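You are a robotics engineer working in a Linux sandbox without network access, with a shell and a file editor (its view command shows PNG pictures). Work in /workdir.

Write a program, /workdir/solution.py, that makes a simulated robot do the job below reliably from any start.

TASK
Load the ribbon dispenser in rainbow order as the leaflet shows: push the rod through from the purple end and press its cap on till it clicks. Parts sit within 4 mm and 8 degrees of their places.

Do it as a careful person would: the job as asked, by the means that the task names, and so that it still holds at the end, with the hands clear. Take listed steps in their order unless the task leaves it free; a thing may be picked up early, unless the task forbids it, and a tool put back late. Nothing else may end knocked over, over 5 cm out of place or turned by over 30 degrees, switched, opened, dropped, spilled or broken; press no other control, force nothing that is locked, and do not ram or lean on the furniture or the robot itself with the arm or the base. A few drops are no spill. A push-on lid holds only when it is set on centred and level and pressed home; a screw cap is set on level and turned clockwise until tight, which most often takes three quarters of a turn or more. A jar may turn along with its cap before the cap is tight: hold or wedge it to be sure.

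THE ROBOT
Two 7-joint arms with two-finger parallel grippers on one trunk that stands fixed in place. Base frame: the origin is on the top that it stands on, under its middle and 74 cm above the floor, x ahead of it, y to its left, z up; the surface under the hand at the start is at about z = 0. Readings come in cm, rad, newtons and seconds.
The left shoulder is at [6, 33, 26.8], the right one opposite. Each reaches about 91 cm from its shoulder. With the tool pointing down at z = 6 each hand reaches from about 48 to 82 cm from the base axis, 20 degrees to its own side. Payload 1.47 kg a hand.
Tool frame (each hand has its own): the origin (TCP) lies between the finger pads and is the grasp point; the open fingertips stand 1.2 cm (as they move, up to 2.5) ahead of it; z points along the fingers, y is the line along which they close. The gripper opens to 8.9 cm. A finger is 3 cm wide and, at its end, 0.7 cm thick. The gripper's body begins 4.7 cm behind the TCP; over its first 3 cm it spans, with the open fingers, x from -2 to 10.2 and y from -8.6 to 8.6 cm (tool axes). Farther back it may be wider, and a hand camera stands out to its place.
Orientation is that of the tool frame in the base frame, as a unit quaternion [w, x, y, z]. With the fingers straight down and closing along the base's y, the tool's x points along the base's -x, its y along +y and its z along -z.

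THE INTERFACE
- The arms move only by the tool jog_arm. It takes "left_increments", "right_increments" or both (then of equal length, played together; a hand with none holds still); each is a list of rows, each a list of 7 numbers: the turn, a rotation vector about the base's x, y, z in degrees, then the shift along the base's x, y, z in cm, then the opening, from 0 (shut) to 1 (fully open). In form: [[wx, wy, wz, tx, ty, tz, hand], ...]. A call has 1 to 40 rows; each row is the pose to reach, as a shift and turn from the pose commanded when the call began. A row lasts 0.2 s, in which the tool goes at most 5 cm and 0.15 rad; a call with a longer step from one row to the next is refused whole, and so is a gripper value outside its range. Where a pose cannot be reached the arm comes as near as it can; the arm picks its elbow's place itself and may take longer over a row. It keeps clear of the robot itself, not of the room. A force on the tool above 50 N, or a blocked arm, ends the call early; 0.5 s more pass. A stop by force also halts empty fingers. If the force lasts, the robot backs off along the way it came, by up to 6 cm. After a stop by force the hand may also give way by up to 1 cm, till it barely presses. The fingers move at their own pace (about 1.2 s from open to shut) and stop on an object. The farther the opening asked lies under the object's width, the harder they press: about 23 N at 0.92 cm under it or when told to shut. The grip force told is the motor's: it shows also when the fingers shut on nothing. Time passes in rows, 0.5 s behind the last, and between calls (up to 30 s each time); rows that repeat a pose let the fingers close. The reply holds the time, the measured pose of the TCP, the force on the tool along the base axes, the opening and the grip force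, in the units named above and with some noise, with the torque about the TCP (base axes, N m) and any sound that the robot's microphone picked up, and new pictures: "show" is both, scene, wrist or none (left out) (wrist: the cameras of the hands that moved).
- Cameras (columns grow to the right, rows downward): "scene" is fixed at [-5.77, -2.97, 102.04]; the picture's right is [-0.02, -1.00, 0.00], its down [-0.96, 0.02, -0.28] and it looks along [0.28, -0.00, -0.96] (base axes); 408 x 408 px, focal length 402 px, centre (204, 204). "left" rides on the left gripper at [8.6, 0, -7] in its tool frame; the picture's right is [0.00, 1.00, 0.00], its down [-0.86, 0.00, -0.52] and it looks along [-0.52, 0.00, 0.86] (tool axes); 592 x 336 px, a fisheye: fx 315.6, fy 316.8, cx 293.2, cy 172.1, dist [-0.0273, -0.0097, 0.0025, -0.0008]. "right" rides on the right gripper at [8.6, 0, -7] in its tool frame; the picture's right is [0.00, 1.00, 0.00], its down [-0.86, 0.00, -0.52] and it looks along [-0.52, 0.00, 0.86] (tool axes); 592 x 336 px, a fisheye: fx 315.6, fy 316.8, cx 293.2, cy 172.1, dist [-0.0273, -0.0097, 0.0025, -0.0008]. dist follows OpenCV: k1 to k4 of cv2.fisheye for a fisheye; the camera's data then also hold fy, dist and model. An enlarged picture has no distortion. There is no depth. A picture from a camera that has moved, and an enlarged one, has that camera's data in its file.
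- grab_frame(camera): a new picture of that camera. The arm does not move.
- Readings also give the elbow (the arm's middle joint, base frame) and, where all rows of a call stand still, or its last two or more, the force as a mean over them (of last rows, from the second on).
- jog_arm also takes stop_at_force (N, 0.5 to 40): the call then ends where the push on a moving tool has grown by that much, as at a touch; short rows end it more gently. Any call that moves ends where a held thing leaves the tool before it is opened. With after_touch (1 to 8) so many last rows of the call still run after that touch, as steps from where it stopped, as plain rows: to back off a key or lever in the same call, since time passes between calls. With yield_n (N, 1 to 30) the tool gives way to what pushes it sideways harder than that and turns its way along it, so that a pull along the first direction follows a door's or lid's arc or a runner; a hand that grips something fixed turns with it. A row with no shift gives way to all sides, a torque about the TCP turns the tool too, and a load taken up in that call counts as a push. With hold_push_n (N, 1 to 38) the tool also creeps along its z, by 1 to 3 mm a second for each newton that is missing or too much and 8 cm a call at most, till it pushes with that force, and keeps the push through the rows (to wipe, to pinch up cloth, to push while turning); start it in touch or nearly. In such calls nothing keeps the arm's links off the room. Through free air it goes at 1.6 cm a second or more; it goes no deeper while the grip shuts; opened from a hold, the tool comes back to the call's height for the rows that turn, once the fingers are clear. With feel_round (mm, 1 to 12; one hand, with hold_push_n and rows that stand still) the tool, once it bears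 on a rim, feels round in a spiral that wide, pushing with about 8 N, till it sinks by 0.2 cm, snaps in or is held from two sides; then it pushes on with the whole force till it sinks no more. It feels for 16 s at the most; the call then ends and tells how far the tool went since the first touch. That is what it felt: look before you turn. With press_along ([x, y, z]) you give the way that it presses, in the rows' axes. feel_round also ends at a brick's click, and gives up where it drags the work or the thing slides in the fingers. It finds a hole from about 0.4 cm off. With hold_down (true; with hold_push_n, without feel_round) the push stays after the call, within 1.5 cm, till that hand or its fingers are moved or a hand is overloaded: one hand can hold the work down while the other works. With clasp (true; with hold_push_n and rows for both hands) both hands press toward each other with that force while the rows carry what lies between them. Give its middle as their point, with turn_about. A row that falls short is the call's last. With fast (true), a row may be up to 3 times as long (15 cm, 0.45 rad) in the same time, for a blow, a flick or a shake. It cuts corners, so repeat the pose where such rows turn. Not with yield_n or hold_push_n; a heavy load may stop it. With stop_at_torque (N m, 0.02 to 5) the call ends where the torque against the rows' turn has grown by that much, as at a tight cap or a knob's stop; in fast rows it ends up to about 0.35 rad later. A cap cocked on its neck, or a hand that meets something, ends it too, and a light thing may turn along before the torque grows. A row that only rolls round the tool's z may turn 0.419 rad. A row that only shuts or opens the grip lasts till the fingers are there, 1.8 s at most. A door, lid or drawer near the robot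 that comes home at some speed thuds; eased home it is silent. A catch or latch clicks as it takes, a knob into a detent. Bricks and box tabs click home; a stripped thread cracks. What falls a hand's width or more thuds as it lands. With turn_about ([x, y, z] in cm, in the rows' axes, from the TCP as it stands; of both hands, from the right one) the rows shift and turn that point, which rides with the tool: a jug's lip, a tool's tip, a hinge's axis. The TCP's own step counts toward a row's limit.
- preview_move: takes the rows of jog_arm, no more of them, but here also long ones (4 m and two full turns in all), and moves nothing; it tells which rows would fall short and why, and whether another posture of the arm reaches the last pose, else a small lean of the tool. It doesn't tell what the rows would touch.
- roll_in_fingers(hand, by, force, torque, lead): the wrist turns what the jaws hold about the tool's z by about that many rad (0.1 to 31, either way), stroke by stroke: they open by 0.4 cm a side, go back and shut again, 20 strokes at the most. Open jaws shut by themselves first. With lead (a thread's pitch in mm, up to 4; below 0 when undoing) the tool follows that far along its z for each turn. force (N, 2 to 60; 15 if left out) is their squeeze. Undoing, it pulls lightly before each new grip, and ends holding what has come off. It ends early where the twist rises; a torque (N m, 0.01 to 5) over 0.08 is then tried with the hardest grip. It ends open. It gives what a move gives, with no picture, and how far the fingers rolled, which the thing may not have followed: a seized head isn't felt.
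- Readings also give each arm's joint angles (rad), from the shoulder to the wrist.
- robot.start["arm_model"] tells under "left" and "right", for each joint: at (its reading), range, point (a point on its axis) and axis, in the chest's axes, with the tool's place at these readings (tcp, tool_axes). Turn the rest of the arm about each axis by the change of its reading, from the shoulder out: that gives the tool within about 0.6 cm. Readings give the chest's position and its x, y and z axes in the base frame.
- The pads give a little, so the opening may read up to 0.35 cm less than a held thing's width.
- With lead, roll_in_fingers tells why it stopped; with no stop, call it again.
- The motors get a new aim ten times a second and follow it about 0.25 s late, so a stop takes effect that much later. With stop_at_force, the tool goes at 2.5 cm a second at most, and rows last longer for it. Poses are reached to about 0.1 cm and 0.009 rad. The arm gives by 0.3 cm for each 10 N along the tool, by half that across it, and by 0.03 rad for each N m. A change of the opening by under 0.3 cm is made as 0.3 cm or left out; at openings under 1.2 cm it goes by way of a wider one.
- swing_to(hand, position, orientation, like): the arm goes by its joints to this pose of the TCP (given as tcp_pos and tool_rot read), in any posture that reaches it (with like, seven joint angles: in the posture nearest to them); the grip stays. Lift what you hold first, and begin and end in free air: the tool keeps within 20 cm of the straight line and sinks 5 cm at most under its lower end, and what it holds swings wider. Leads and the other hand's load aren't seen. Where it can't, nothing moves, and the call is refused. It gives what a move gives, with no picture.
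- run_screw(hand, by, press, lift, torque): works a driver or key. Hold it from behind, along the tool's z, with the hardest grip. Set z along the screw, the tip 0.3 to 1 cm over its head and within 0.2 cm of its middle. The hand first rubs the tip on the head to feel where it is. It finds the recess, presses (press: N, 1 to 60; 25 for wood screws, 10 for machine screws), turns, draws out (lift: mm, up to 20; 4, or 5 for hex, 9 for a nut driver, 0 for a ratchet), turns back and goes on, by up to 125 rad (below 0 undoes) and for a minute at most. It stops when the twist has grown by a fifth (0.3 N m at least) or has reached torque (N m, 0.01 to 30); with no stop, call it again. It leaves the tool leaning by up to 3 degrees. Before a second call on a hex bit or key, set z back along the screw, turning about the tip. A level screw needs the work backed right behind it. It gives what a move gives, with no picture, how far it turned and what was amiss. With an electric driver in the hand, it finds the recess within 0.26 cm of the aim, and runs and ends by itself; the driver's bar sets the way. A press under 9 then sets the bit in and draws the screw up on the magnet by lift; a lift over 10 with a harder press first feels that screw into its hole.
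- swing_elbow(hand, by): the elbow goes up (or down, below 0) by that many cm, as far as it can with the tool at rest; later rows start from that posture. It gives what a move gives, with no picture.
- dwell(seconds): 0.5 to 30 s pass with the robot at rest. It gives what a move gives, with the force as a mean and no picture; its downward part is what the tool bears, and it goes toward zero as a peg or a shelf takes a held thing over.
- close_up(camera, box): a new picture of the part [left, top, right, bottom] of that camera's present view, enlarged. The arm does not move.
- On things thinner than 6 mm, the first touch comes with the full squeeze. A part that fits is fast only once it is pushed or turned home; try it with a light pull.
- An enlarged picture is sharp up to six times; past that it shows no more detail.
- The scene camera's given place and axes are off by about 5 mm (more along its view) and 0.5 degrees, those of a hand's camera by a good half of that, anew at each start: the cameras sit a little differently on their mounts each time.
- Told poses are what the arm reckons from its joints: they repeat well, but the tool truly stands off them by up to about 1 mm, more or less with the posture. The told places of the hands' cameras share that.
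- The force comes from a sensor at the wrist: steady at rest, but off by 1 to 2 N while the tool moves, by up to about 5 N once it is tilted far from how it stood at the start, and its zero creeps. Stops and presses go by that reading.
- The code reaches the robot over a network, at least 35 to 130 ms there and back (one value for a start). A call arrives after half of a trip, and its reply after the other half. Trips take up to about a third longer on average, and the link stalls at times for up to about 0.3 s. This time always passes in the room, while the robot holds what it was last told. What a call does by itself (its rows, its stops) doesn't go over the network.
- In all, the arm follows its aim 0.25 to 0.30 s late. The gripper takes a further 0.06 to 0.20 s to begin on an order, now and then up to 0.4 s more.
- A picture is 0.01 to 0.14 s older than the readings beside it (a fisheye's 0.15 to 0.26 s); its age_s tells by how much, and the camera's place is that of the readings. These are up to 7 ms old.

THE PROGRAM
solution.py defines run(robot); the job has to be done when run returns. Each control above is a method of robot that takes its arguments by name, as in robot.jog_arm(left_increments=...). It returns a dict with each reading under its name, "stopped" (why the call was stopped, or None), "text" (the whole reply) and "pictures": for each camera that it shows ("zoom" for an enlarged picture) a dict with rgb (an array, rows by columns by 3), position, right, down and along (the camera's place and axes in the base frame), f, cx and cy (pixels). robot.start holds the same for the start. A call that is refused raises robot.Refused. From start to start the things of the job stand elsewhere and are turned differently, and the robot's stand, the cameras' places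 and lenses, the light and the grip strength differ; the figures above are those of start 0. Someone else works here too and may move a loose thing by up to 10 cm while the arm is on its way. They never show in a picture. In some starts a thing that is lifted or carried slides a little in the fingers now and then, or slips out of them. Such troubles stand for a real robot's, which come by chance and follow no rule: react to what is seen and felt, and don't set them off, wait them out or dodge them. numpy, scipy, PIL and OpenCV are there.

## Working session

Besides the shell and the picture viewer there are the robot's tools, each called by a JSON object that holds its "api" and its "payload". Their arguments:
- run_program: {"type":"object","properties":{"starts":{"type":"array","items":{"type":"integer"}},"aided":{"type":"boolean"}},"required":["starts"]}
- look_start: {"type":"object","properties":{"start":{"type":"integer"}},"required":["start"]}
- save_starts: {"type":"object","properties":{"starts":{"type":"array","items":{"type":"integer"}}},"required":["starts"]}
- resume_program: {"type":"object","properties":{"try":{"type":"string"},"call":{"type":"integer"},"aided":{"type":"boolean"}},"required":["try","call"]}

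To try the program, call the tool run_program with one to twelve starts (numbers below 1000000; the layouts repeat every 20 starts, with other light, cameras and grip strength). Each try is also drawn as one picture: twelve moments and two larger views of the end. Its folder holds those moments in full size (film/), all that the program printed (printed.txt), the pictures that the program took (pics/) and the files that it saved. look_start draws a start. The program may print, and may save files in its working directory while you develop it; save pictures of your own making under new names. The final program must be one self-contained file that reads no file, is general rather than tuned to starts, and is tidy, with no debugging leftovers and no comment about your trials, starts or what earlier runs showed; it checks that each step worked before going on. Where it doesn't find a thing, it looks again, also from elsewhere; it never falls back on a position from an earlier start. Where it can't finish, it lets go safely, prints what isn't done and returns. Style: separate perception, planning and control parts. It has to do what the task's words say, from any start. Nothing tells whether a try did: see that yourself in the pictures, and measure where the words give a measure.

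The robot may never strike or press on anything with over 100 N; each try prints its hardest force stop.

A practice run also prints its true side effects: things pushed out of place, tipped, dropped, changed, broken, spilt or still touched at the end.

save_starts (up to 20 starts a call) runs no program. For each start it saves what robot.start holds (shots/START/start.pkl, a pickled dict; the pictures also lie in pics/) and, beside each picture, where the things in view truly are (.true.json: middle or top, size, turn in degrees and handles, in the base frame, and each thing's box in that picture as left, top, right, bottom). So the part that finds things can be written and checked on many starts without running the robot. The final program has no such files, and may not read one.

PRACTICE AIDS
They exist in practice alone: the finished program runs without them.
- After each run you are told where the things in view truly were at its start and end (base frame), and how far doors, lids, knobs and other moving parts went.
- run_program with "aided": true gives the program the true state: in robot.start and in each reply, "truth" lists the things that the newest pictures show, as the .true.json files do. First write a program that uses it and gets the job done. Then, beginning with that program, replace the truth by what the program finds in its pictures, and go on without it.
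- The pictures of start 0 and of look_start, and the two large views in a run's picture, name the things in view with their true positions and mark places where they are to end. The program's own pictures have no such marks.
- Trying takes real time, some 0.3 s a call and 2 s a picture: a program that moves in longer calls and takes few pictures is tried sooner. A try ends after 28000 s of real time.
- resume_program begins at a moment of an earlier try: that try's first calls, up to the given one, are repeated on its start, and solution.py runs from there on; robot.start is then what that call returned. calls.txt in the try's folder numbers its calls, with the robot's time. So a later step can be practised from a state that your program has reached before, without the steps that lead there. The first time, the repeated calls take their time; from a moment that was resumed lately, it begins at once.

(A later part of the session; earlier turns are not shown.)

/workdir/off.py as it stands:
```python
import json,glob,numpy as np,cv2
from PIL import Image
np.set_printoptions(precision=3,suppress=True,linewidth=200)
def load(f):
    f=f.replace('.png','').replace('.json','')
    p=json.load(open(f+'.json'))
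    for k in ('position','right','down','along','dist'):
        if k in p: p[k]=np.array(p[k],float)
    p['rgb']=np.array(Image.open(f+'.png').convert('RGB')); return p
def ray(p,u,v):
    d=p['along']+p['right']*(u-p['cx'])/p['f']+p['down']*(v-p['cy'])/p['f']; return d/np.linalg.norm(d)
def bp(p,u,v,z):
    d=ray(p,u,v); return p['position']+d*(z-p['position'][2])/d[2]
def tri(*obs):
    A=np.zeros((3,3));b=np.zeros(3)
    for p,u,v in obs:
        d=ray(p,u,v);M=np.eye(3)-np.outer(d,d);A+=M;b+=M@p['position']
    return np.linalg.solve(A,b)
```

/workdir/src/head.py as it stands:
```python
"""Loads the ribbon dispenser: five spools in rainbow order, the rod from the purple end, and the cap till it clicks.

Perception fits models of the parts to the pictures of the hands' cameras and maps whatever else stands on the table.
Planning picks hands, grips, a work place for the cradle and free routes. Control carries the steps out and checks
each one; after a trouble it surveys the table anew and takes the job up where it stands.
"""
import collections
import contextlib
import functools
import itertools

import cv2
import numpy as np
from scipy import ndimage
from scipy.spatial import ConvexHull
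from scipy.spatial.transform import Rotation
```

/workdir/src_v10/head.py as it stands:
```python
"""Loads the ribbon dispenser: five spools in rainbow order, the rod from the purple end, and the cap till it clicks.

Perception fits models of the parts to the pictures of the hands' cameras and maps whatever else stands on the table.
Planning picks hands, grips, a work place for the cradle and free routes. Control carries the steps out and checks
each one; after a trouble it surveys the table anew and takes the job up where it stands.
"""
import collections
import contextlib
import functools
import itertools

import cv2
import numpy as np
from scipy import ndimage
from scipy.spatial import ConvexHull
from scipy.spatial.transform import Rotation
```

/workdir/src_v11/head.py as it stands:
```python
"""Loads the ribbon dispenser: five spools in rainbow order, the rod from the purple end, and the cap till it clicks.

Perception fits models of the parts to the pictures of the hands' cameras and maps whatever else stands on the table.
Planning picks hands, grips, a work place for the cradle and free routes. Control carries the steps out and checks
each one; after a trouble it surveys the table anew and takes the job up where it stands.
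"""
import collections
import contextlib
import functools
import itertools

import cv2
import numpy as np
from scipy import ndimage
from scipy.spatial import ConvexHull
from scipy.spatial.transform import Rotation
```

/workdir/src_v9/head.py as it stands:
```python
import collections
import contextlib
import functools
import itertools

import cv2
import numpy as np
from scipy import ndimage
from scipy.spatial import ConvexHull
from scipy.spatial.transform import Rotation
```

View /workdir/runs/045_start300/film.png

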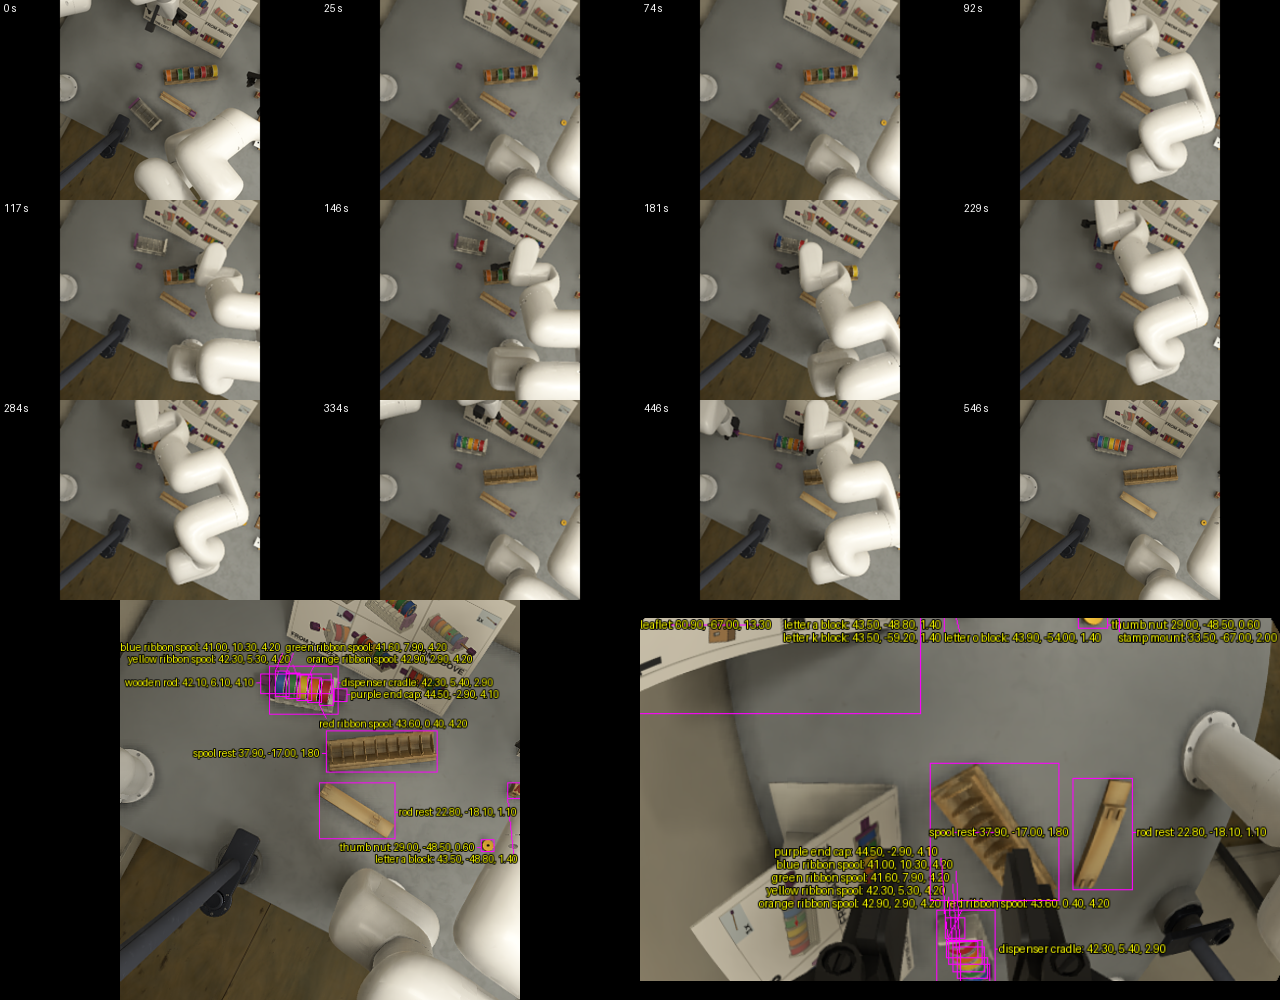

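View /workdir/runs/045_start306/film.png

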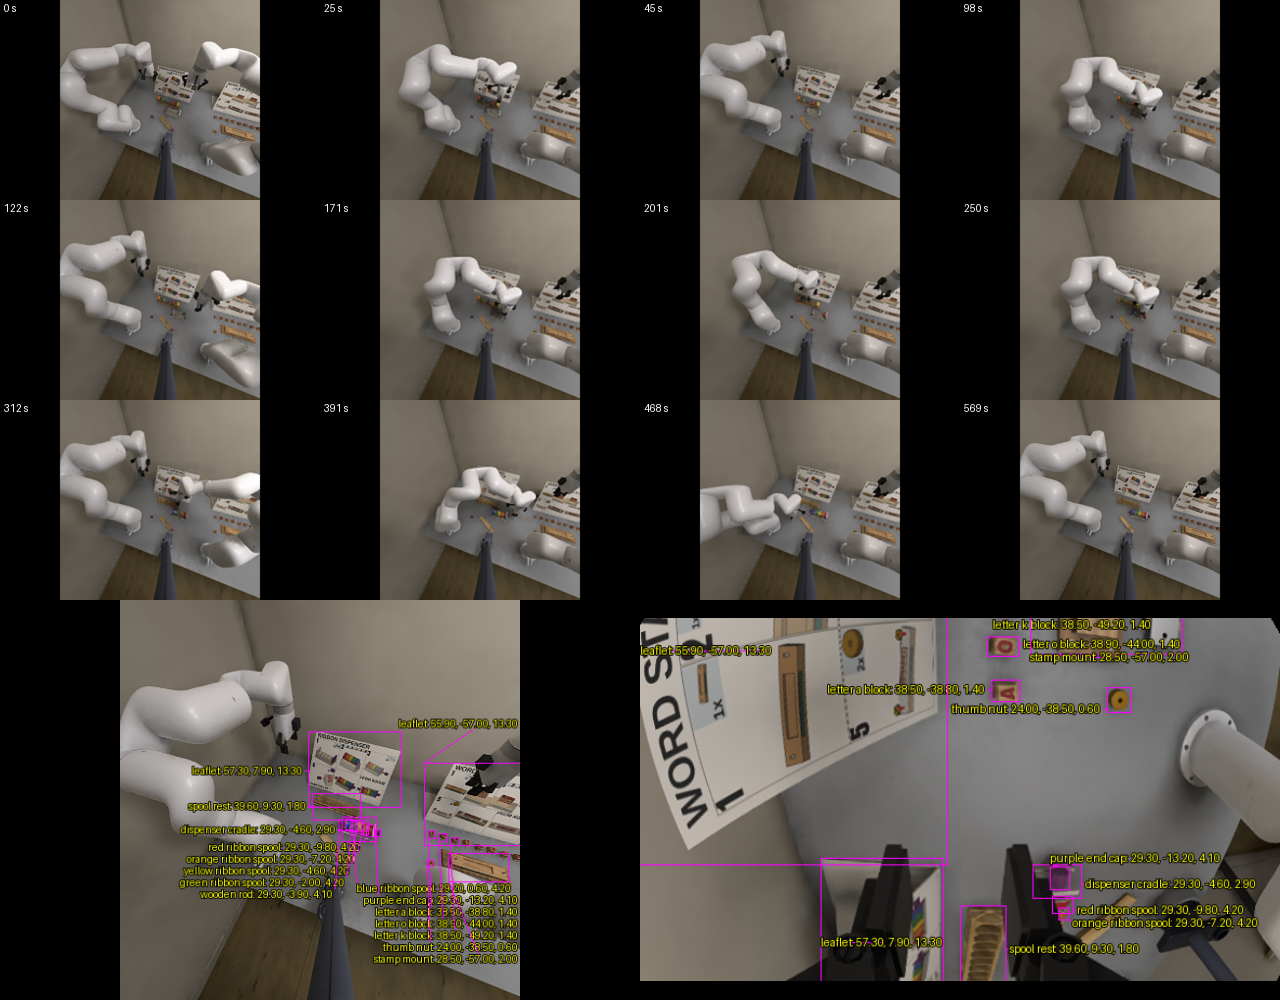

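{"api": "run_program", "payload": {"starts": [310,311,312,313,314,315,316,317,318,319]}}

```text
start 310: the program ran to its end; ended at 548 s after 304 calls; force stops 0; side effects: none; picture: runs/046_start310/film.png
truly, at the start (base frame, cm): dispenser cradle middle [21.7, 10.2, 2.9], turned 178.0 degrees; red ribbon spool middle [34.2, -14.7, 4.2], turned -12.0 degrees; orange ribbon spool middle [37.4, 0.6, 4.2], turned -12.0 degrees; yellow ribbon spool middle [33.1, -19.8, 4.2], turned -12.0 degrees; green ribbon spool middle [36.3, -4.5, 4.2], turned -12.0 degrees; blue ribbon spool middle [35.3, -9.6, 4.2], turned -12.0 degrees; wooden rod middle [22.0, -7.7, 2.0], turned 106.0 degrees; purple end cap middle [20.3, 20.4, 1.2], turned 96.0 degrees; leaflet middle [59.1, 12.0, 13.3], turned -94.0 degrees; spool rest middle [35.2, -9.6, 1.8], turned -102.0 degrees; rod rest middle [22.1, -8.0, 1.1], turned -74.0 degrees; letter a block middle [43.5, -38.8, 1.4], turned -87.0 degrees; thumb nut middle [29.0, -38.5, 0.6], turned 0.0 degrees; letter o block middle [43.9, -44.0, 1.4], turned -94.0 degrees
truly, at the end (base frame, cm): dispenser cradle middle [34.2, 20.3, 2.9], turned -135.0 degrees; red ribbon spool middle [37.9, 24.0, 4.2], turned -55.0 degrees; orange ribbon spool middle [36.0, 22.1, 4.2], turned 125.0 degrees; yellow ribbon spool middle [34.2, 20.3, 4.2], turned -39.0 degrees; green ribbon spool middle [32.4, 18.5, 4.2], turned 134.0 degrees; blue ribbon spool middle [30.6, 16.7, 4.2], turned -63.0 degrees; wooden rod middle [33.7, 19.8, 4.1], turned -50.0 degrees; purple end cap middle [40.3, 26.3, 4.1], turned -44.0 degrees; letter a block middle [43.5, -38.8, 1.4], turned -87.0 degrees; letter o block middle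 [43.9, -44.0, 1.4], turned -94.0 degrees; letter k block middle [43.5, -49.2, 1.4], turned -90.0 degrees; leaflet middle [60.9, -57.0, 13.3], turned -90.0 degrees; thumb nut middle [29.0, -38.5, 0.6], turned 0.0 degrees; leaflet middle [59.1, 12.0, 13.3], turned -94.0 degrees; stamp mount middle [33.5, -57.0, 2.0], turned -90.0 degrees; metal frame middle [23.7, -57.0, 1.4], turned -90.0 degrees
The dispenser is loaded.

start 311: the program ran to its end; ended at 570 s after 315 calls; force stops 0; side effects: none; picture: runs/046_start311/film.png
truly, at the start (base frame, cm): dispenser cradle middle [33.5, -8.7, 2.9], turned -72.0 degrees; red ribbon spool middle [44.9, -2.4, 4.2], turned -3.0 degrees; orange ribbon spool middle [45.8, 13.2, 4.2], turned -3.0 degrees; yellow ribbon spool middle [44.7, -7.6, 4.2], turned -3.0 degrees; green ribbon spool middle [45.5, 8.0, 4.2], turned -3.0 degrees; blue ribbon spool middle [45.2, 2.8, 4.2], turned -3.0 degrees; wooden rod middle [17.8, -2.2, 2.0], turned 77.0 degrees; purple end cap middle [31.9, 15.8, 1.2], turned 117.0 degrees; leaflet middle [62.2, 1.4, 13.3], turned -92.0 degrees; spool rest middle [45.2, 2.8, 1.8], turned -93.0 degrees; letter a block middle [43.5, -43.8, 1.4], turned -87.0 degrees; rod rest middle [17.7, -2.5, 1.1], turned -103.0 degrees; thumb nut middle [29.0, -43.5, 0.6], turned 0.0 degrees; letter o block middle [43.9, -49.0, 1.4], turned -94.0 degrees
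truly, at the end (base frame, cm): dispenser cradle middle [31.8, -18.3, 2.9], turned 90.0 degrees; red ribbon spool middle [31.8, -23.5, 4.2], turned 0.0 degrees; orange ribbon spool middle [31.8, -21.0, 4.2], turned 0.0 degrees; yellow ribbon spool middle [31.8, -18.3, 4.2], turned 179.0 degrees; green ribbon spool middle [31.8, -15.8, 4.2], turned 0.0 degrees; blue ribbon spool middle [31.8, -13.2, 4.2], turned 179.0 degrees; wooden rod middle [31.8, -17.6, 4.1], turned 171.0 degrees; purple end cap middle [31.8, -26.9, 4.1], turned -179.0 degrees; letter a block middle [43.5, -43.8, 1.4], turned -87.0 degrees; letter o block middle [43.9, -49.0, 1.4], turned -94.0 degrees; letter k block middle [43.5, -54.2, 1.4], turned -90.0 degrees; thumb nut middle [29.0, -43.5, 0.6], turned 0.0 degrees; leaflet middle [60.9, -62.0, 13.3], turned -90.0 degrees; stamp mount middle [33.5, -62.0, 2.0], turned -90.0 degrees; metal frame middle [23.7, -62.0, 1.4], turned -90.0 degrees; leaflet middle [62.2, 1.4, 13.3], turned -92.0 degrees
Trouble: the cradle is not as expected.
The dispenser is loaded.

start 312: the program ran to its end; ended at 518 s after 309 calls; force stops 0; side effects: none; picture: runs/046_start312/film.png
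truly, at the start (base frame, cm): dispenser cradle middle [34.4, 22.2, 2.9], turned 174.0 degrees; red ribbon spool middle [32.7, -10.8, 4.2], turned 0.0 degrees; orange ribbon spool middle [32.7, 4.8, 4.2], turned 0.0 degrees; yellow ribbon spool middle [32.8, -16.0, 4.2], turned 0.0 degrees; green ribbon spool middle [32.7, -0.4, 4.2], turned 0.0 degrees; blue ribbon spool middle [32.7, -5.6, 4.2], turned 0.0 degrees; wooden rod middle [22.8, -6.3, 2.0], turned 84.0 degrees; purple end cap middle [12.6, -5.0, 1.2], turned 115.0 degrees; leaflet middle [59.3, -9.5, 13.3], turned -80.0 degrees; spool rest middle [32.7, -5.6, 1.8], turned -90.0 degrees; rod rest middle [22.7, -6.7, 1.1], turned -96.0 degrees
truly, at the end (base frame, cm): dispenser cradle middle [38.0, 22.4, 2.9], turned -75.0 degrees; red ribbon spool middle [36.6, 27.4, 4.2], turned 15.0 degrees; orange ribbon spool middle [37.3, 25.0, 4.2], turned -164.0 degrees; yellow ribbon spool middle [37.9, 22.5, 4.2], turned -165.0 degrees; green ribbon spool middle [38.6, 20.0, 4.2], turned 19.0 degrees; blue ribbon spool middle [39.3, 17.5, 4.2], turned -165.0 degrees; wooden rod middle [38.1, 21.7, 4.1], turned 15.0 degrees; purple end cap middle [35.7, 30.7, 4.1], turned 15.0 degrees; letter a block middle [43.5, -48.8, 1.4], turned -87.0 degrees; letter o block middle [43.9, -54.0, 1.4], turned -94.0 degrees; thumb nut middle [29.0, -48.5, 0.6], turned 0.0 degrees; letter k block middle [43.5, -59.2, 1.4], turned -90.0 degrees; leaflet middle [59.3, -9.5, 13.3], turned -80.0 degrees; leaflet middle [60.9, -67.0, 13.3], turned -90.0 degrees; stamp mount middle [33.5, -67.0, 2.0], turned -90.0 degrees
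Trouble: the left hand has no free way.
Trouble: the left hand has no free way.
The dispenser is loaded.

start 313: the program ran to its end; ended at 698 s after 358 calls; force stops 0; side effects: none; picture: runs/046_start313/film.png
truly, at the start (base frame, cm): dispenser cradle middle [33.8, -18.8, 2.9], turned -22.0 degrees; red ribbon spool middle [34.4, 0.2, 4.2], turned 17.0 degrees; orange ribbon spool middle [29.8, 15.2, 4.2], turned 17.0 degrees; yellow ribbon spool middle [35.9, -4.7, 4.2], turned 17.0 degrees; green ribbon spool middle [31.4, 10.2, 4.2], turned 17.0 degrees; blue ribbon spool middle [32.9, 5.2, 4.2], turned 17.0 degrees; wooden rod middle [18.0, 1.4, 2.0], turned 82.0 degrees; purple end cap middle [18.7, 18.0, 1.2], turned 80.0 degrees; leaflet middle [55.9, -0.7, 13.3], turned -96.0 degrees; spool rest middle [32.9, 5.2, 1.8], turned -73.0 degrees; letter a block middle [38.5, -38.8, 1.4], turned -87.0 degrees; letter o block middle [38.9, -44.0, 1.4], turned -94.0 degrees; thumb nut middle [24.0, -38.5, 0.6], turned 0.0 degrees; letter k block middle [38.5, -49.2, 1.4], turned -90.0 degrees; rod rest middle [17.9, 1.1, 1.1], turned -98.0 degrees; leaflet middle [55.9, -57.0, 13.3], turned -90.0 degrees
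truly, at the end (base frame, cm): dispenser cradle middle [32.2, -21.5, 2.9], turned 134.0 degrees; red ribbon spool middle [35.8, -25.1, 4.2], turned 44.0 degrees; orange ribbon spool middle [34.1, -23.3, 4.2], turned 76.0 degrees; yellow ribbon spool middle [32.2, -21.5, 4.2], turned 57.0 degrees; green ribbon spool middle [30.4, -19.6, 4.2], turned 44.0 degrees; blue ribbon spool middle [28.6, -17.8, 4.2], turned 45.0 degrees; wooden rod middle [31.7, -20.9, 4.1], turned 45.0 degrees; purple end cap middle [38.2, -27.6, 4.1], turned 44.0 degrees; letter a block middle [38.5, -38.8, 1.4], turned -87.0 degrees; letter o block middle [38.9, -44.0, 1.4], turned -94.0 degrees; leaflet middle [55.9, -57.0, 13.3], turned -90.0 degrees; letter k block middle [38.5, -49.2, 1.4], turned -90.0 degrees; thumb nut middle [24.0, -38.5, 0.6], turned 0.0 degrees; stamp mount middle [28.5, -57.0, 2.0], turned -90.0 degrees; leaflet middle [55.9, -0.7, 13.3], turned -96.0 degrees; spool rest middle [32.8, 5.2, 1.8], turned -73.0 degrees
Trouble: the right hand was stopped in row 6 (right hand): the held thing left the tool; the commanded pose is now the measured one.
Trouble: the right hand was stopped (right hand): the held thing left the tool; the commanded pose is now the measured one.
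The dispenser is loaded.

start 314: the program ran to its end; ended at 481 s after 283 calls; force stops 0; side effects: none; picture: runs/046_start314/film.png
truly, at the start (base frame, cm): dispenser cradle middle [27.3, -5.6, 2.9], turned -96.0 degrees; red ribbon spool middle [40.4, -5.4, 4.2], turned 0.0 degrees; orange ribbon spool middle [40.3, 10.2, 4.2], turned 0.0 degrees; yellow ribbon spool middle [40.4, -10.6, 4.2], turned 0.0 degrees; green ribbon spool middle [40.3, 5.0, 4.2], turned 0.0 degrees; blue ribbon spool middle [40.3, -0.2, 4.2], turned 0.0 degrees; wooden rod middle [15.1, -5.6, 2.0], turned 108.0 degrees; purple end cap middle [25.1, 8.3, 1.2], turned 111.0 degrees; leaflet middle [57.6, -4.2, 13.3], turned -90.0 degrees; spool rest middle [40.3, -0.2, 1.8], turned -90.0 degrees; rod rest middle [15.2, -5.9, 1.1], turned -72.0 degrees; letter a block middle [38.5, -43.8, 1.4], turned -87.0 degrees; thumb nut middle [24.0, -43.5, 0.6], turned 0.0 degrees
truly, at the end (base frame, cm): dispenser cradle middle [30.2, -26.4, 2.9], turned 90.0 degrees; red ribbon spool middle [30.1, -31.5, 4.2], turned -2.0 degrees; orange ribbon spool middle [30.2, -29.0, 4.2], turned -161.0 degrees; yellow ribbon spool middle [30.2, -26.4, 4.2], turned 0.0 degrees; green ribbon spool middle [30.2, -23.9, 4.2], turned 0.0 degrees; blue ribbon spool middle [30.2, -21.2, 4.2], turned 180.0 degrees; wooden rod middle [30.2, -25.7, 4.1], turned -1.0 degrees; purple end cap middle [30.1, -35.0, 4.1], turned -5.0 degrees; letter a block middle [38.5, -43.8, 1.4], turned -87.0 degrees; letter o block middle [38.9, -49.0, 1.4], turned -94.0 degrees; letter k block middle [38.5, -54.2, 1.4], turned -90.0 degrees; leaflet middle [55.9, -62.0, 13.3], turned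 -90.0 degrees; thumb nut middle [24.0, -43.5, 0.6], turned 0.0 degrees; stamp mount middle [28.5, -62.0, 2.0], turned -90.0 degrees; leaflet middle [57.6, -4.2, 13.3], turned -90.0 degrees
The dispenser is loaded.

start 315: the program ran to its end; ended at 583 s after 317 calls; force stops 0; side effects: none; picture: runs/046_start315/film.png
truly, at the start (base frame, cm): dispenser cradle middle [34.8, -18.9, 2.9], turned 91.0 degrees; red ribbon spool middle [37.8, 1.0, 4.2], turned 5.0 degrees; orange ribbon spool middle [36.4, 16.5, 4.2], turned 5.0 degrees; yellow ribbon spool middle [38.2, -4.2, 4.2], turned 5.0 degrees; green ribbon spool middle [36.9, 11.3, 4.2], turned 5.0 degrees; blue ribbon spool middle [37.3, 6.2, 4.2], turned 5.0 degrees; wooden rod middle [23.2, 6.7, 2.0], turned 128.0 degrees; purple end cap middle [32.5, 25.1, 1.2], turned 60.0 degrees; leaflet middle [55.2, 2.0, 13.3], turned -88.0 degrees; spool rest middle [37.3, 6.2, 1.8], turned -85.0 degrees; letter a block middle [38.5, -38.8, 1.4], turned -87.0 degrees; letter o block middle [38.9, -44.0, 1.4], turned -94.0 degrees; rod rest middle [23.4, 6.5, 1.1], turned -52.0 degrees; thumb nut middle [24.0, -38.5, 0.6], turned 0.0 degrees; letter k block middle [38.5, -49.2, 1.4], turned -90.0 degrees; leaflet middle [55.9, -57.0, 13.3], turned -90.0 degrees
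truly, at the end (base frame, cm): dispenser cradle middle [32.2, -21.2, 2.9], turned 134.0 degrees; red ribbon spool middle [35.8, -24.8, 4.2], turned 44.0 degrees; orange ribbon spool middle [34.1, -23.1, 4.2], turned 44.0 degrees; yellow ribbon spool middle [32.2, -21.2, 4.2], turned 44.0 degrees; green ribbon spool middle [30.5, -19.4, 4.2], turned 33.0 degrees; blue ribbon spool middle [28.6, -17.5, 4.2], turned 38.0 degrees; wooden rod middle [31.7, -20.6, 4.1], turned -137.0 degrees; purple end cap middle [38.2, -27.3, 4.1], turned 44.0 degrees; letter a block middle [38.5, -38.8, 1.4], turned -87.0 degrees; letter o block middle [38.9, -44.0, 1.4], turned -94.0 degrees; leaflet middle [55.9, -57.0, 13.3], turned -90.0 degrees; letter k block middle [38.5, -49.2, 1.4], turned -90.0 degrees; thumb nut middle [24.0, -38.5, 0.6], turned 0.0 degrees; stamp mount middle [28.5, -57.0, 2.0], turned -90.0 degrees; leaflet middle [55.2, 2.0, 13.3], turned -88.0 degrees; spool rest middle [37.4, 6.2, 1.8], turned -85.0 degrees
Trouble: the rod is not in its place.
The dispenser is loaded.

start 316: the program ran to its end; ended at 868 s after 456 calls; force stops 0; side effects: none; picture: runs/046_start316/film.png
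truly, at the start (base frame, cm): dispenser cradle middle [12.9, -9.5, 2.9], turned -69.0 degrees; red ribbon spool middle [42.6, 1.7, 4.2], turned 17.0 degrees; orange ribbon spool middle [37.9, 16.6, 4.2], turned 17.0 degrees; yellow ribbon spool middle [44.1, -3.3, 4.2], turned 17.0 degrees; green ribbon spool middle [39.5, 11.6, 4.2], turned 17.0 degrees; blue ribbon spool middle [41.0, 6.6, 4.2], turned 17.0 degrees; wooden rod middle [30.6, -20.2, 2.0], turned 94.0 degrees; purple end cap middle [27.6, -4.9, 1.2], turned 121.0 degrees; spool rest middle [41.0, 6.6, 1.8], turned -73.0 degrees; rod rest middle [30.6, -20.6, 1.1], turned -86.0 degrees; leaflet middle [60.9, -11.5, 13.3], turned -89.0 degrees
truly, at the end (base frame, cm): dispenser cradle middle [42.0, -26.5, 2.9], turned 105.0 degrees; red ribbon spool middle [43.4, -31.5, 4.2], turned 15.0 degrees; orange ribbon spool middle [42.7, -29.1, 4.2], turned 15.0 degrees; yellow ribbon spool middle [42.0, -26.6, 4.2], turned 15.0 degrees; green ribbon spool middle [41.4, -24.1, 4.2], turned 15.0 degrees; blue ribbon spool middle [40.7, -21.6, 4.2], turned 15.0 degrees; wooden rod middle [41.8, -25.9, 4.1], turned 15.0 degrees; purple end cap middle [44.3, -34.8, 4.1], turned 15.0 degrees; letter a block middle [43.5, -48.8, 1.4], turned -87.0 degrees; letter o block middle [43.9, -54.0, 1.4], turned -94.0 degrees; thumb nut middle [29.0, -48.5, 0.6], turned 0.0 degrees; letter k block middle [43.5, -59.2, 1.4], turned -90.0 degrees; rod rest middle [30.6, -20.6, 1.1], turned -86.0 degrees; leaflet middle [60.9, -11.5, 13.3], turned -89.0 degrees; leaflet middle [60.9, -67.0, 13.3], turned -90.0 degrees; spool rest middle [41.3, 6.7, 1.8], turned -73.0 degrees
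Trouble: the left hand falls short of its goal.
Trouble: the cap has slid in the fingers.
Trouble: the cap is not as expected.
The dispenser is loaded.

start 317: the program ran to its end; ended at 474 s after 279 calls; force stops 0; side effects: none; picture: runs/046_start317/film.png
truly, at the start (base frame, cm): dispenser cradle middle [27.6, 11.2, 2.9], turned -175.0 degrees; red ribbon spool middle [44.0, 2.0, 4.2], turned 8.0 degrees; orange ribbon spool middle [41.8, 17.4, 4.2], turned 8.0 degrees; yellow ribbon spool middle [44.8, -3.2, 4.2], turned 8.0 degrees; green ribbon spool middle [42.5, 12.3, 4.2], turned 8.0 degrees; blue ribbon spool middle [43.3, 7.1, 4.2], turned 8.0 degrees; wooden rod middle [19.2, -6.4, 2.0], turned 70.0 degrees; purple end cap middle [15.0, 14.0, 1.2], turned 127.0 degrees; leaflet middle [61.6, 2.7, 13.3], turned -86.0 degrees; spool rest middle [43.3, 7.1, 1.8], turned -82.0 degrees; rod rest middle [19.1, -6.8, 1.1], turned -110.0 degrees
truly, at the end (base frame, cm): dispenser cradle middle [32.0, -6.4, 2.9], turned 90.0 degrees; red ribbon spool middle [32.0, -11.6, 4.2], turned -178.0 degrees; orange ribbon spool middle [32.0, -9.1, 4.2], turned -179.0 degrees; yellow ribbon spool middle [32.0, -6.5, 4.2], turned -179.0 degrees; green ribbon spool middle [32.0, -3.8, 4.2], turned 0.0 degrees; blue ribbon spool middle [32.0, -1.3, 4.2], turned 0.0 degrees; wooden rod middle [32.0, -5.7, 4.1], turned 52.0 degrees; purple end cap middle [32.0, -15.0, 4.1], turned 1.0 degrees; letter a block middle [43.5, -38.8, 1.4], turned -87.0 degrees; letter o block middle [43.9, -44.0, 1.4], turned -94.0 degrees; letter k block middle [43.5, -49.2, 1.4], turned -90.0 degrees; leaflet middle [60.9, -57.0, 13.3], turned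 -90.0 degrees; thumb nut middle [29.0, -38.5, 0.6], turned 0.0 degrees; stamp mount middle [33.5, -57.0, 2.0], turned -90.0 degrees; spool rest middle [43.2, 7.1, 1.8], turned -82.0 degrees; metal frame middle [23.7, -57.0, 1.4], turned -90.0 degrees
The dispenser is loaded.

start 318: the program ran to its end; ended at 641 s after 358 calls; force stops 0; side effects: none; picture: runs/046_start318/film.png
truly, at the start (base frame, cm): dispenser cradle middle [41.5, 15.1, 2.9], turned -172.0 degrees; red ribbon spool middle [34.8, -16.1, 4.2], turned -29.0 degrees; orange ribbon spool middle [42.4, -2.4, 4.2], turned -29.0 degrees; yellow ribbon spool middle [32.3, -20.6, 4.2], turned -29.0 degrees; green ribbon spool middle [39.8, -7.0, 4.2], turned -29.0 degrees; blue ribbon spool middle [37.3, -11.5, 4.2], turned -29.0 degrees; wooden rod middle [20.3, -17.0, 2.0], turned 58.0 degrees; purple end cap middle [21.0, 0.4, 1.2], turned 109.0 degrees; spool rest middle [37.3, -11.5, 1.8], turned -119.0 degrees; rod rest middle [20.1, -17.3, 1.1], turned -122.0 degrees; leaflet middle [63.3, -2.9, 13.3], turned -90.0 degrees; letter a block middle [43.5, -48.8, 1.4], turned -87.0 degrees; thumb nut middle [29.0, -48.5, 0.6], turned 0.0 degrees; letter o block middle [43.9, -54.0, 1.4], turned -94.0 degrees
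truly, at the end (base frame, cm): dispenser cradle middle [30.0, 22.4, 2.9], turned -90.0 degrees; red ribbon spool middle [29.9, 27.6, 4.2], turned 1.0 degrees; orange ribbon spool middle [29.9, 25.1, 4.2], turned -180.0 degrees; yellow ribbon spool middle [30.0, 22.3, 4.2], turned 179.0 degrees; green ribbon spool middle [30.0, 19.9, 4.2], turned 178.0 degrees; blue ribbon spool middle [30.0, 17.3, 4.2], turned -179.0 degrees; wooden rod middle [30.0, 21.7, 4.1], turned -67.0 degrees; purple end cap middle [29.9, 31.0, 4.1], turned -180.0 degrees; letter a block middle [43.5, -48.8, 1.4], turned -87.0 degrees; letter o block middle [43.9, -54.0, 1.4], turned -94.0 degrees; thumb nut middle [29.0, -48.5, 0.6], turned 0.0 degrees; letter k block middle [43.5, -59.2, 1.4], turned -90.0 degrees; leaflet middle [60.9, -67.0, 13.3], turned -90.0 degrees; spool rest middle [37.2, -11.5, 1.8], turned -119.0 degrees; stamp mount middle [33.5, -67.0, 2.0], turned -90.0 degrees; rod rest middle [20.1, -17.3, 1.1], turned -122.0 degrees
Trouble: the left hand was stopped (left hand): the held thing left the tool; the commanded pose is now the measured one.
The dispenser is loaded.

start 319: the program ran to its end; ended at 859 s after 475 calls; force stops 0; side effects: none; picture: runs/046_start319/film.png
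truly, at the start (base frame, cm): dispenser cradle middle [13.0, 8.7, 2.9], turned 3.0 degrees; red ribbon spool middle [43.1, -11.9, 4.2], turned 15.0 degrees; orange ribbon spool middle [39.2, 3.2, 4.2], turned 15.0 degrees; yellow ribbon spool middle [44.4, -16.9, 4.2], turned 15.0 degrees; green ribbon spool middle [40.5, -1.8, 4.2], turned 15.0 degrees; blue ribbon spool middle [41.8, -6.9, 4.2], turned 15.0 degrees; wooden rod middle [27.5, -3.0, 2.0], turned 83.0 degrees; purple end cap middle [22.8, 20.0, 1.2], turned 113.0 degrees; leaflet middle [61.3, 10.3, 13.3], turned -89.0 degrees; spool rest middle [41.8, -6.9, 1.8], turned -75.0 degrees; rod rest middle [27.5, -3.4, 1.1], turned -97.0 degrees; letter a block middle [43.5, -38.8, 1.4], turned -87.0 degrees; thumb nut middle [29.0, -38.5, 0.6], turned 0.0 degrees; letter o block middle [43.9, -44.0, 1.4], turned -94.0 degrees
truly, at the end (base frame, cm): dispenser cradle middle [34.0, 22.2, 2.9], turned 90.0 degrees; red ribbon spool middle [34.0, 17.0, 4.2], turned 0.0 degrees; orange ribbon spool middle [34.0, 19.5, 4.2], turned 0.0 degrees; yellow ribbon spool middle [34.0, 22.2, 4.2], turned 1.0 degrees; green ribbon spool middle [34.0, 24.8, 4.2], turned 0.0 degrees; blue ribbon spool middle [34.0, 27.3, 4.2], turned 0.0 degrees; wooden rod middle [34.0, 22.8, 4.1], turned 156.0 degrees; purple end cap middle [34.0, 13.5, 4.1], turned 179.0 degrees; letter a block middle [43.5, -38.8, 1.4], turned -87.0 degrees; letter o block middle [43.9, -44.0, 1.4], turned -94.0 degrees; letter k block middle [43.5, -49.2, 1.4], turned -90.0 degrees; leaflet middle [60.9, -57.0, 13.3], turned -90.0 degrees; thumb nut middle [29.0, -38.5, 0.6], turned 0.0 degrees; leaflet middle [61.3, 10.3, 13.3], turned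 -89.0 degrees; stamp mount middle [33.5, -57.0, 2.0], turned -90.0 degrees; metal frame middle [23.7, -57.0, 1.4], turned -90.0 degrees
Trouble: the orange has slid in the fingers.
Trouble: the rod does not go through.
Trouble: no hand can bring the cap to its place.
The dispenser is loaded.
```

```bash
cd /workdir && ls runs/046_start313 runs/046_start313/pics | tail -20; head -5 runs/046_start313/calls.txt; cat mont.py | head -30
```

```text
356_zoom.json
356_zoom.png
358_zoom.json
358_zoom.png
364_zoom.json
364_zoom.png
370_zoom.json
370_zoom.png
376_zoom.json
376_zoom.png
379_zoom.json
379_zoom.png
392_zoom.json
392_zoom.png
393_zoom.json
393_zoom.png
394_zoom.json
394_zoom.png
395_zoom.json
395_zoom.png
1 6.0 s swing_to
2 7.0 s jog_arm
3 12.7 s swing_to
4 13.7 s jog_arm
5 14.9 s jog_arm
import sys
from PIL import Image, ImageDraw
out=sys.argv[1]; cols=int(sys.argv[2]); size=int(sys.argv[3]); fs=sys.argv[4:]
ims=[Image.open(f).convert('RGB') for f in fs]
hs=[int(im.height*size/im.width) for im in ims]
H=max(hs); rows=(len(ims)+cols-1)//cols
W=Image.new('RGB',(cols*size,rows*H))
for i,(im,h) in enumerate(zip(ims,hs)):
    im=im.resize((size,h),Image.LANCZOS); ImageDraw.Draw(im).text((4,4),fs[i].split('/')[-1],fill=(255,255,0))
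    W.paste(im,((i%cols)*size,(i//cols)*H))
W.save(out)
```

```bash
cd /workdir && fs=""; for s in 310 313 314 315 316 319; do fs="$fs $(ls runs/046_start$s/pics/*_zoom.png | tail -4 | sed -n '1p;3p')"; done; python3 mont.py v/m.png 4 400 $fs; echo $fs
```

```text
runs/046_start310/pics/338_zoom.png runs/046_start310/pics/340_zoom.png runs/046_start313/pics/392_zoom.png runs/046_start313/pics/394_zoom.png runs/046_start314/pics/314_zoom.png runs/046_start314/pics/316_zoom.png runs/046_start315/pics/350_zoom.png runs/046_start315/pics/352_zoom.png runs/046_start316/pics/497_zoom.png runs/046_start316/pics/499_zoom.png runs/046_start319/pics/515_zoom.png runs/046_start319/pics/517_zoom.png
```

View /workdir/v/m.png

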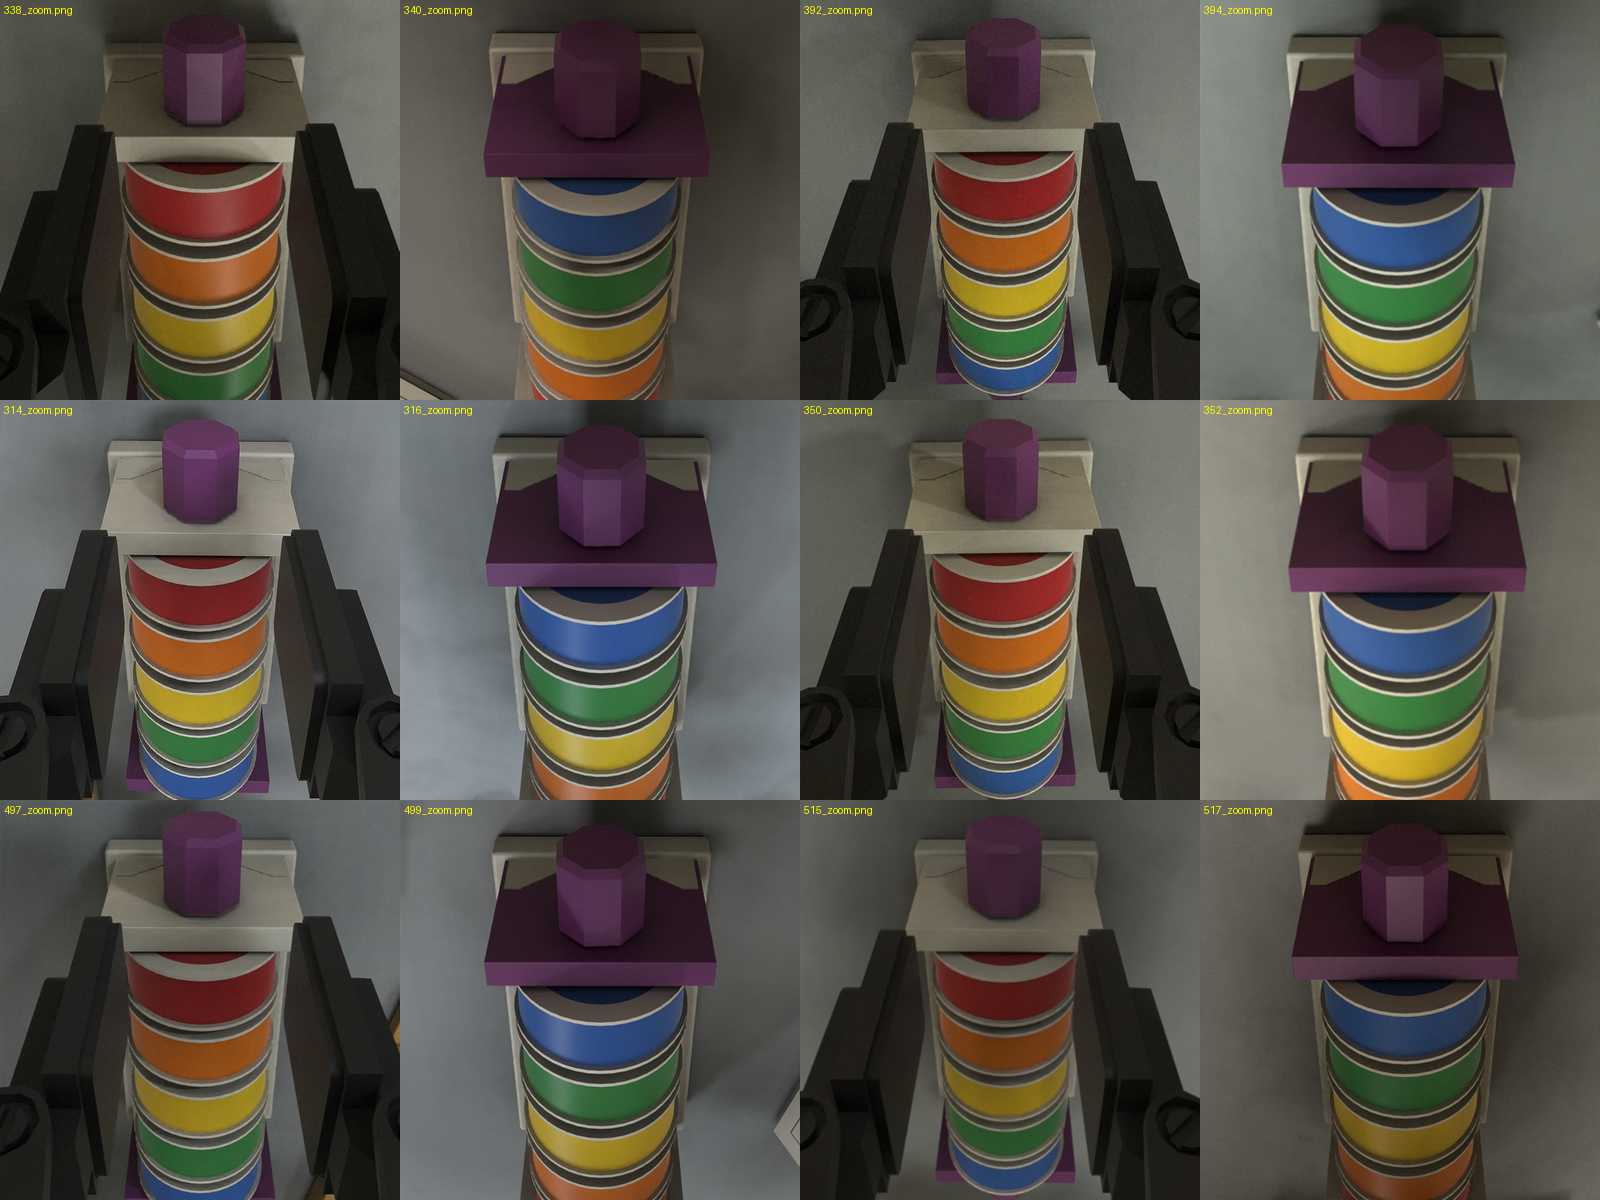

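```bash
cd /workdir && ls runs/046_start313 runs/046_start313/film; cat runs/046_start313/printed.txt; cat runs/046_start313/pics/394_zoom.json; sed -n 1,60p dev.py
```

```text
runs/046_start313:
calls.txt
film
film.png
pics
printed.txt
solution.py

runs/046_start313/film:
00_0s.png
01_23s.png
02_77s.png
03_100s.png
04_128s.png
05_193s.png
06_248s.png
07_307s.png
08_382s.png
09_474s.png
10_586s.png
11_698s.png
Trouble: the right hand was stopped in row 6 (right hand): the held thing left the tool; the commanded pose is now the measured one.
Trouble: the right hand was stopped (right hand): the held thing left the tool; the commanded pose is now the measured one.
The dispenser is loaded.
{"position": [17.41, -6.53, 19.44], "right": [0.711, 0.7032, 0.0019], "down": [0.6025, -0.6105, 0.514], "along": [0.3626, -0.3642, -0.8579], "f": 1020.8, "cx": 278.9, "cy": -13.0, "age_s": 0.229}import glob,re,sys,json,pickle,time
from off import load
SRC=[f for f in ['src/head.py']+sorted(glob.glob('src/?_*.py'))]
for f in SRC: exec(compile(open(f).read(),f,'exec'))
from PIL import Image
np.set_printoptions(precision=3,suppress=True,linewidth=200)
def truth(k):
    T={}
    for f in glob.glob('shots/%d/pics/*.true.json'%k):
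        for t in json.load(open(f))['things']:
            if t['name']=='leaflet' and t['centre'][1]<-30: continue
            T[t['name']]=t
    P={}
    for n,t in T.items():
        c=np.array(t['centre']); y=np.radians(t['yaw'])
        if n=='dispenser cradle': P['cradle']=Pose.level([c[0],c[1],0],y)
        elif 'ribbon spool' in n: P[n.split()[0]]=Pose.level([c[0],c[1],4.22],y+np.pi/2)
        elif n=='wooden rod': P['rod']=Pose.level(c-7.9*np.array([np.cos(y),np.sin(y),0]),y)
        elif n=='purple end cap': P['cap']=Pose.level(c,y+np.pi)
    return P,T
def overlay(view,bodies,scale=1,edges=()):
    im=np.ascontiguousarray(cv2.resize(np.clip(view.rgb*min(3,170/np.percentile(view.rgb,90)),0,255).astype(np.uint8),None,fx=scale,fy=scale,interpolation=cv2.INTER_CUBIC))
    for i,(shape,pose) in enumerate(bodies):
        e=Edges(view,shape,pose,[b for j,b in enumerate(bodies) if j!=i],1,False)
        for p in view.project(pose(e.points)): cv2.circle(im,tuple(np.round((p+0.5)*scale-0.5).astype(int).tolist()),1 if scale>1 else 0,(0,255,255),-1)
    for e in edges:
        for p,w in zip(e.found,e.weight):
            if w>0.2: cv2.circle(im,tuple(np.round((p+0.5)*scale-0.5).astype(int).tolist()),0,(255,0,0),-1)
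    return im
def sheet(ims,cols,out='v/m.png'):
    H=max(i.shape[0] for i in ims); W=max(i.shape[1] for i in ims); rows=-(-len(ims)//cols)
    S=np.zeros((rows*H,cols*W,3),np.uint8)
    for k,i in enumerate(ims): S[k//cols*H:k//cols*H+i.shape[0],k%cols*W:k%cols*W+i.shape[1]]=i
    Image.fromarray(S).save(out)
def rundir(k,runs=('005','006','007')):
    for r in runs:
        g=glob.glob('runs/%s_start%d'%(r,k))
        if g: return g[0]
def survey_files(k):
    d=rundir(k)
    return sorted(glob.glob(d+'/pics/*_left.png'))[1:3+(k>11)]+sorted(glob.glob(d+'/pics/*_right.png'))[1:3+(k>11)]
DEBUG=False; MERIT=[]
def survey_views(k):
    M=pickle.load(open('cal5.pkl','rb')); V=[]; mounts={}
    for f in survey_files(k):
        h='left' if 'left' in f else 'right'; p=load(f)
        if h not in mounts:
            m=mounts[h]=Mount(.2,.004); m.error=M[k,h]
            rgb=p['rgb'].reshape(-1,3)+1.0
            m.balance=(1/np.median(rgb/rgb.mean(1,keepdims=True),0)).astype(np.float32)
        v=View(p,mounts[h]); v.hands=[(hand_shape(8.9),v.told*HAND_CAMERA.inverse)]; V.append(v)
    return V
def err(name,pose,true):
    d=true.inverse(pose.p); a=np.degrees(wrap(pose.yaw-true.yaw))
    if name not in('cradle','rod','cap'): a=(a+90)%180-90
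    return '%s %.2f/%.0f'%(name[:3],np.linalg.norm(d),a)
def fitcase(f):
    """views and data of one saved fit"""
    import os
    D=pickle.load(open(f,'rb')); d=os.path.dirname(f)
```

```bash
cd /workdir && for s in 045_start301 045_start306 046_start313 046_start318 046_start319 046_start315; do echo == $s; grep -nE "left the tool|stopped|heard|thud" runs/$s/calls.txt | head; done; head -30 runs/046_start313/calls.txt
```

```text
== 045_start301
== 045_start306
== 046_start313
== 046_start318
== 046_start319
== 046_start315
1 6.0 s swing_to
2 7.0 s jog_arm
3 12.7 s swing_to
4 13.7 s jog_arm
5 14.9 s jog_arm
6 16.9 s swing_to
7 17.9 s jog_arm
8 18.0 s grab_frame
9 18.1 s close_up
10 18.3 s grab_frame
11 20.1 s swing_to
12 21.1 s jog_arm
13 21.2 s grab_frame
14 23.3 s swing_to
15 24.3 s jog_arm
16 24.4 s grab_frame
17 27.6 s swing_to
18 29.4 s jog_arm
19 30.6 s jog_arm
20 32.6 s swing_to
21 33.6 s jog_arm
22 33.7 s grab_frame
23 33.8 s close_up
24 34.0 s grab_frame
25 35.9 s swing_to
26 36.9 s jog_arm
27 36.9 s grab_frame
28 39.5 s swing_to
29 40.5 s jog_arm
30 40.6 s grab_frame
```

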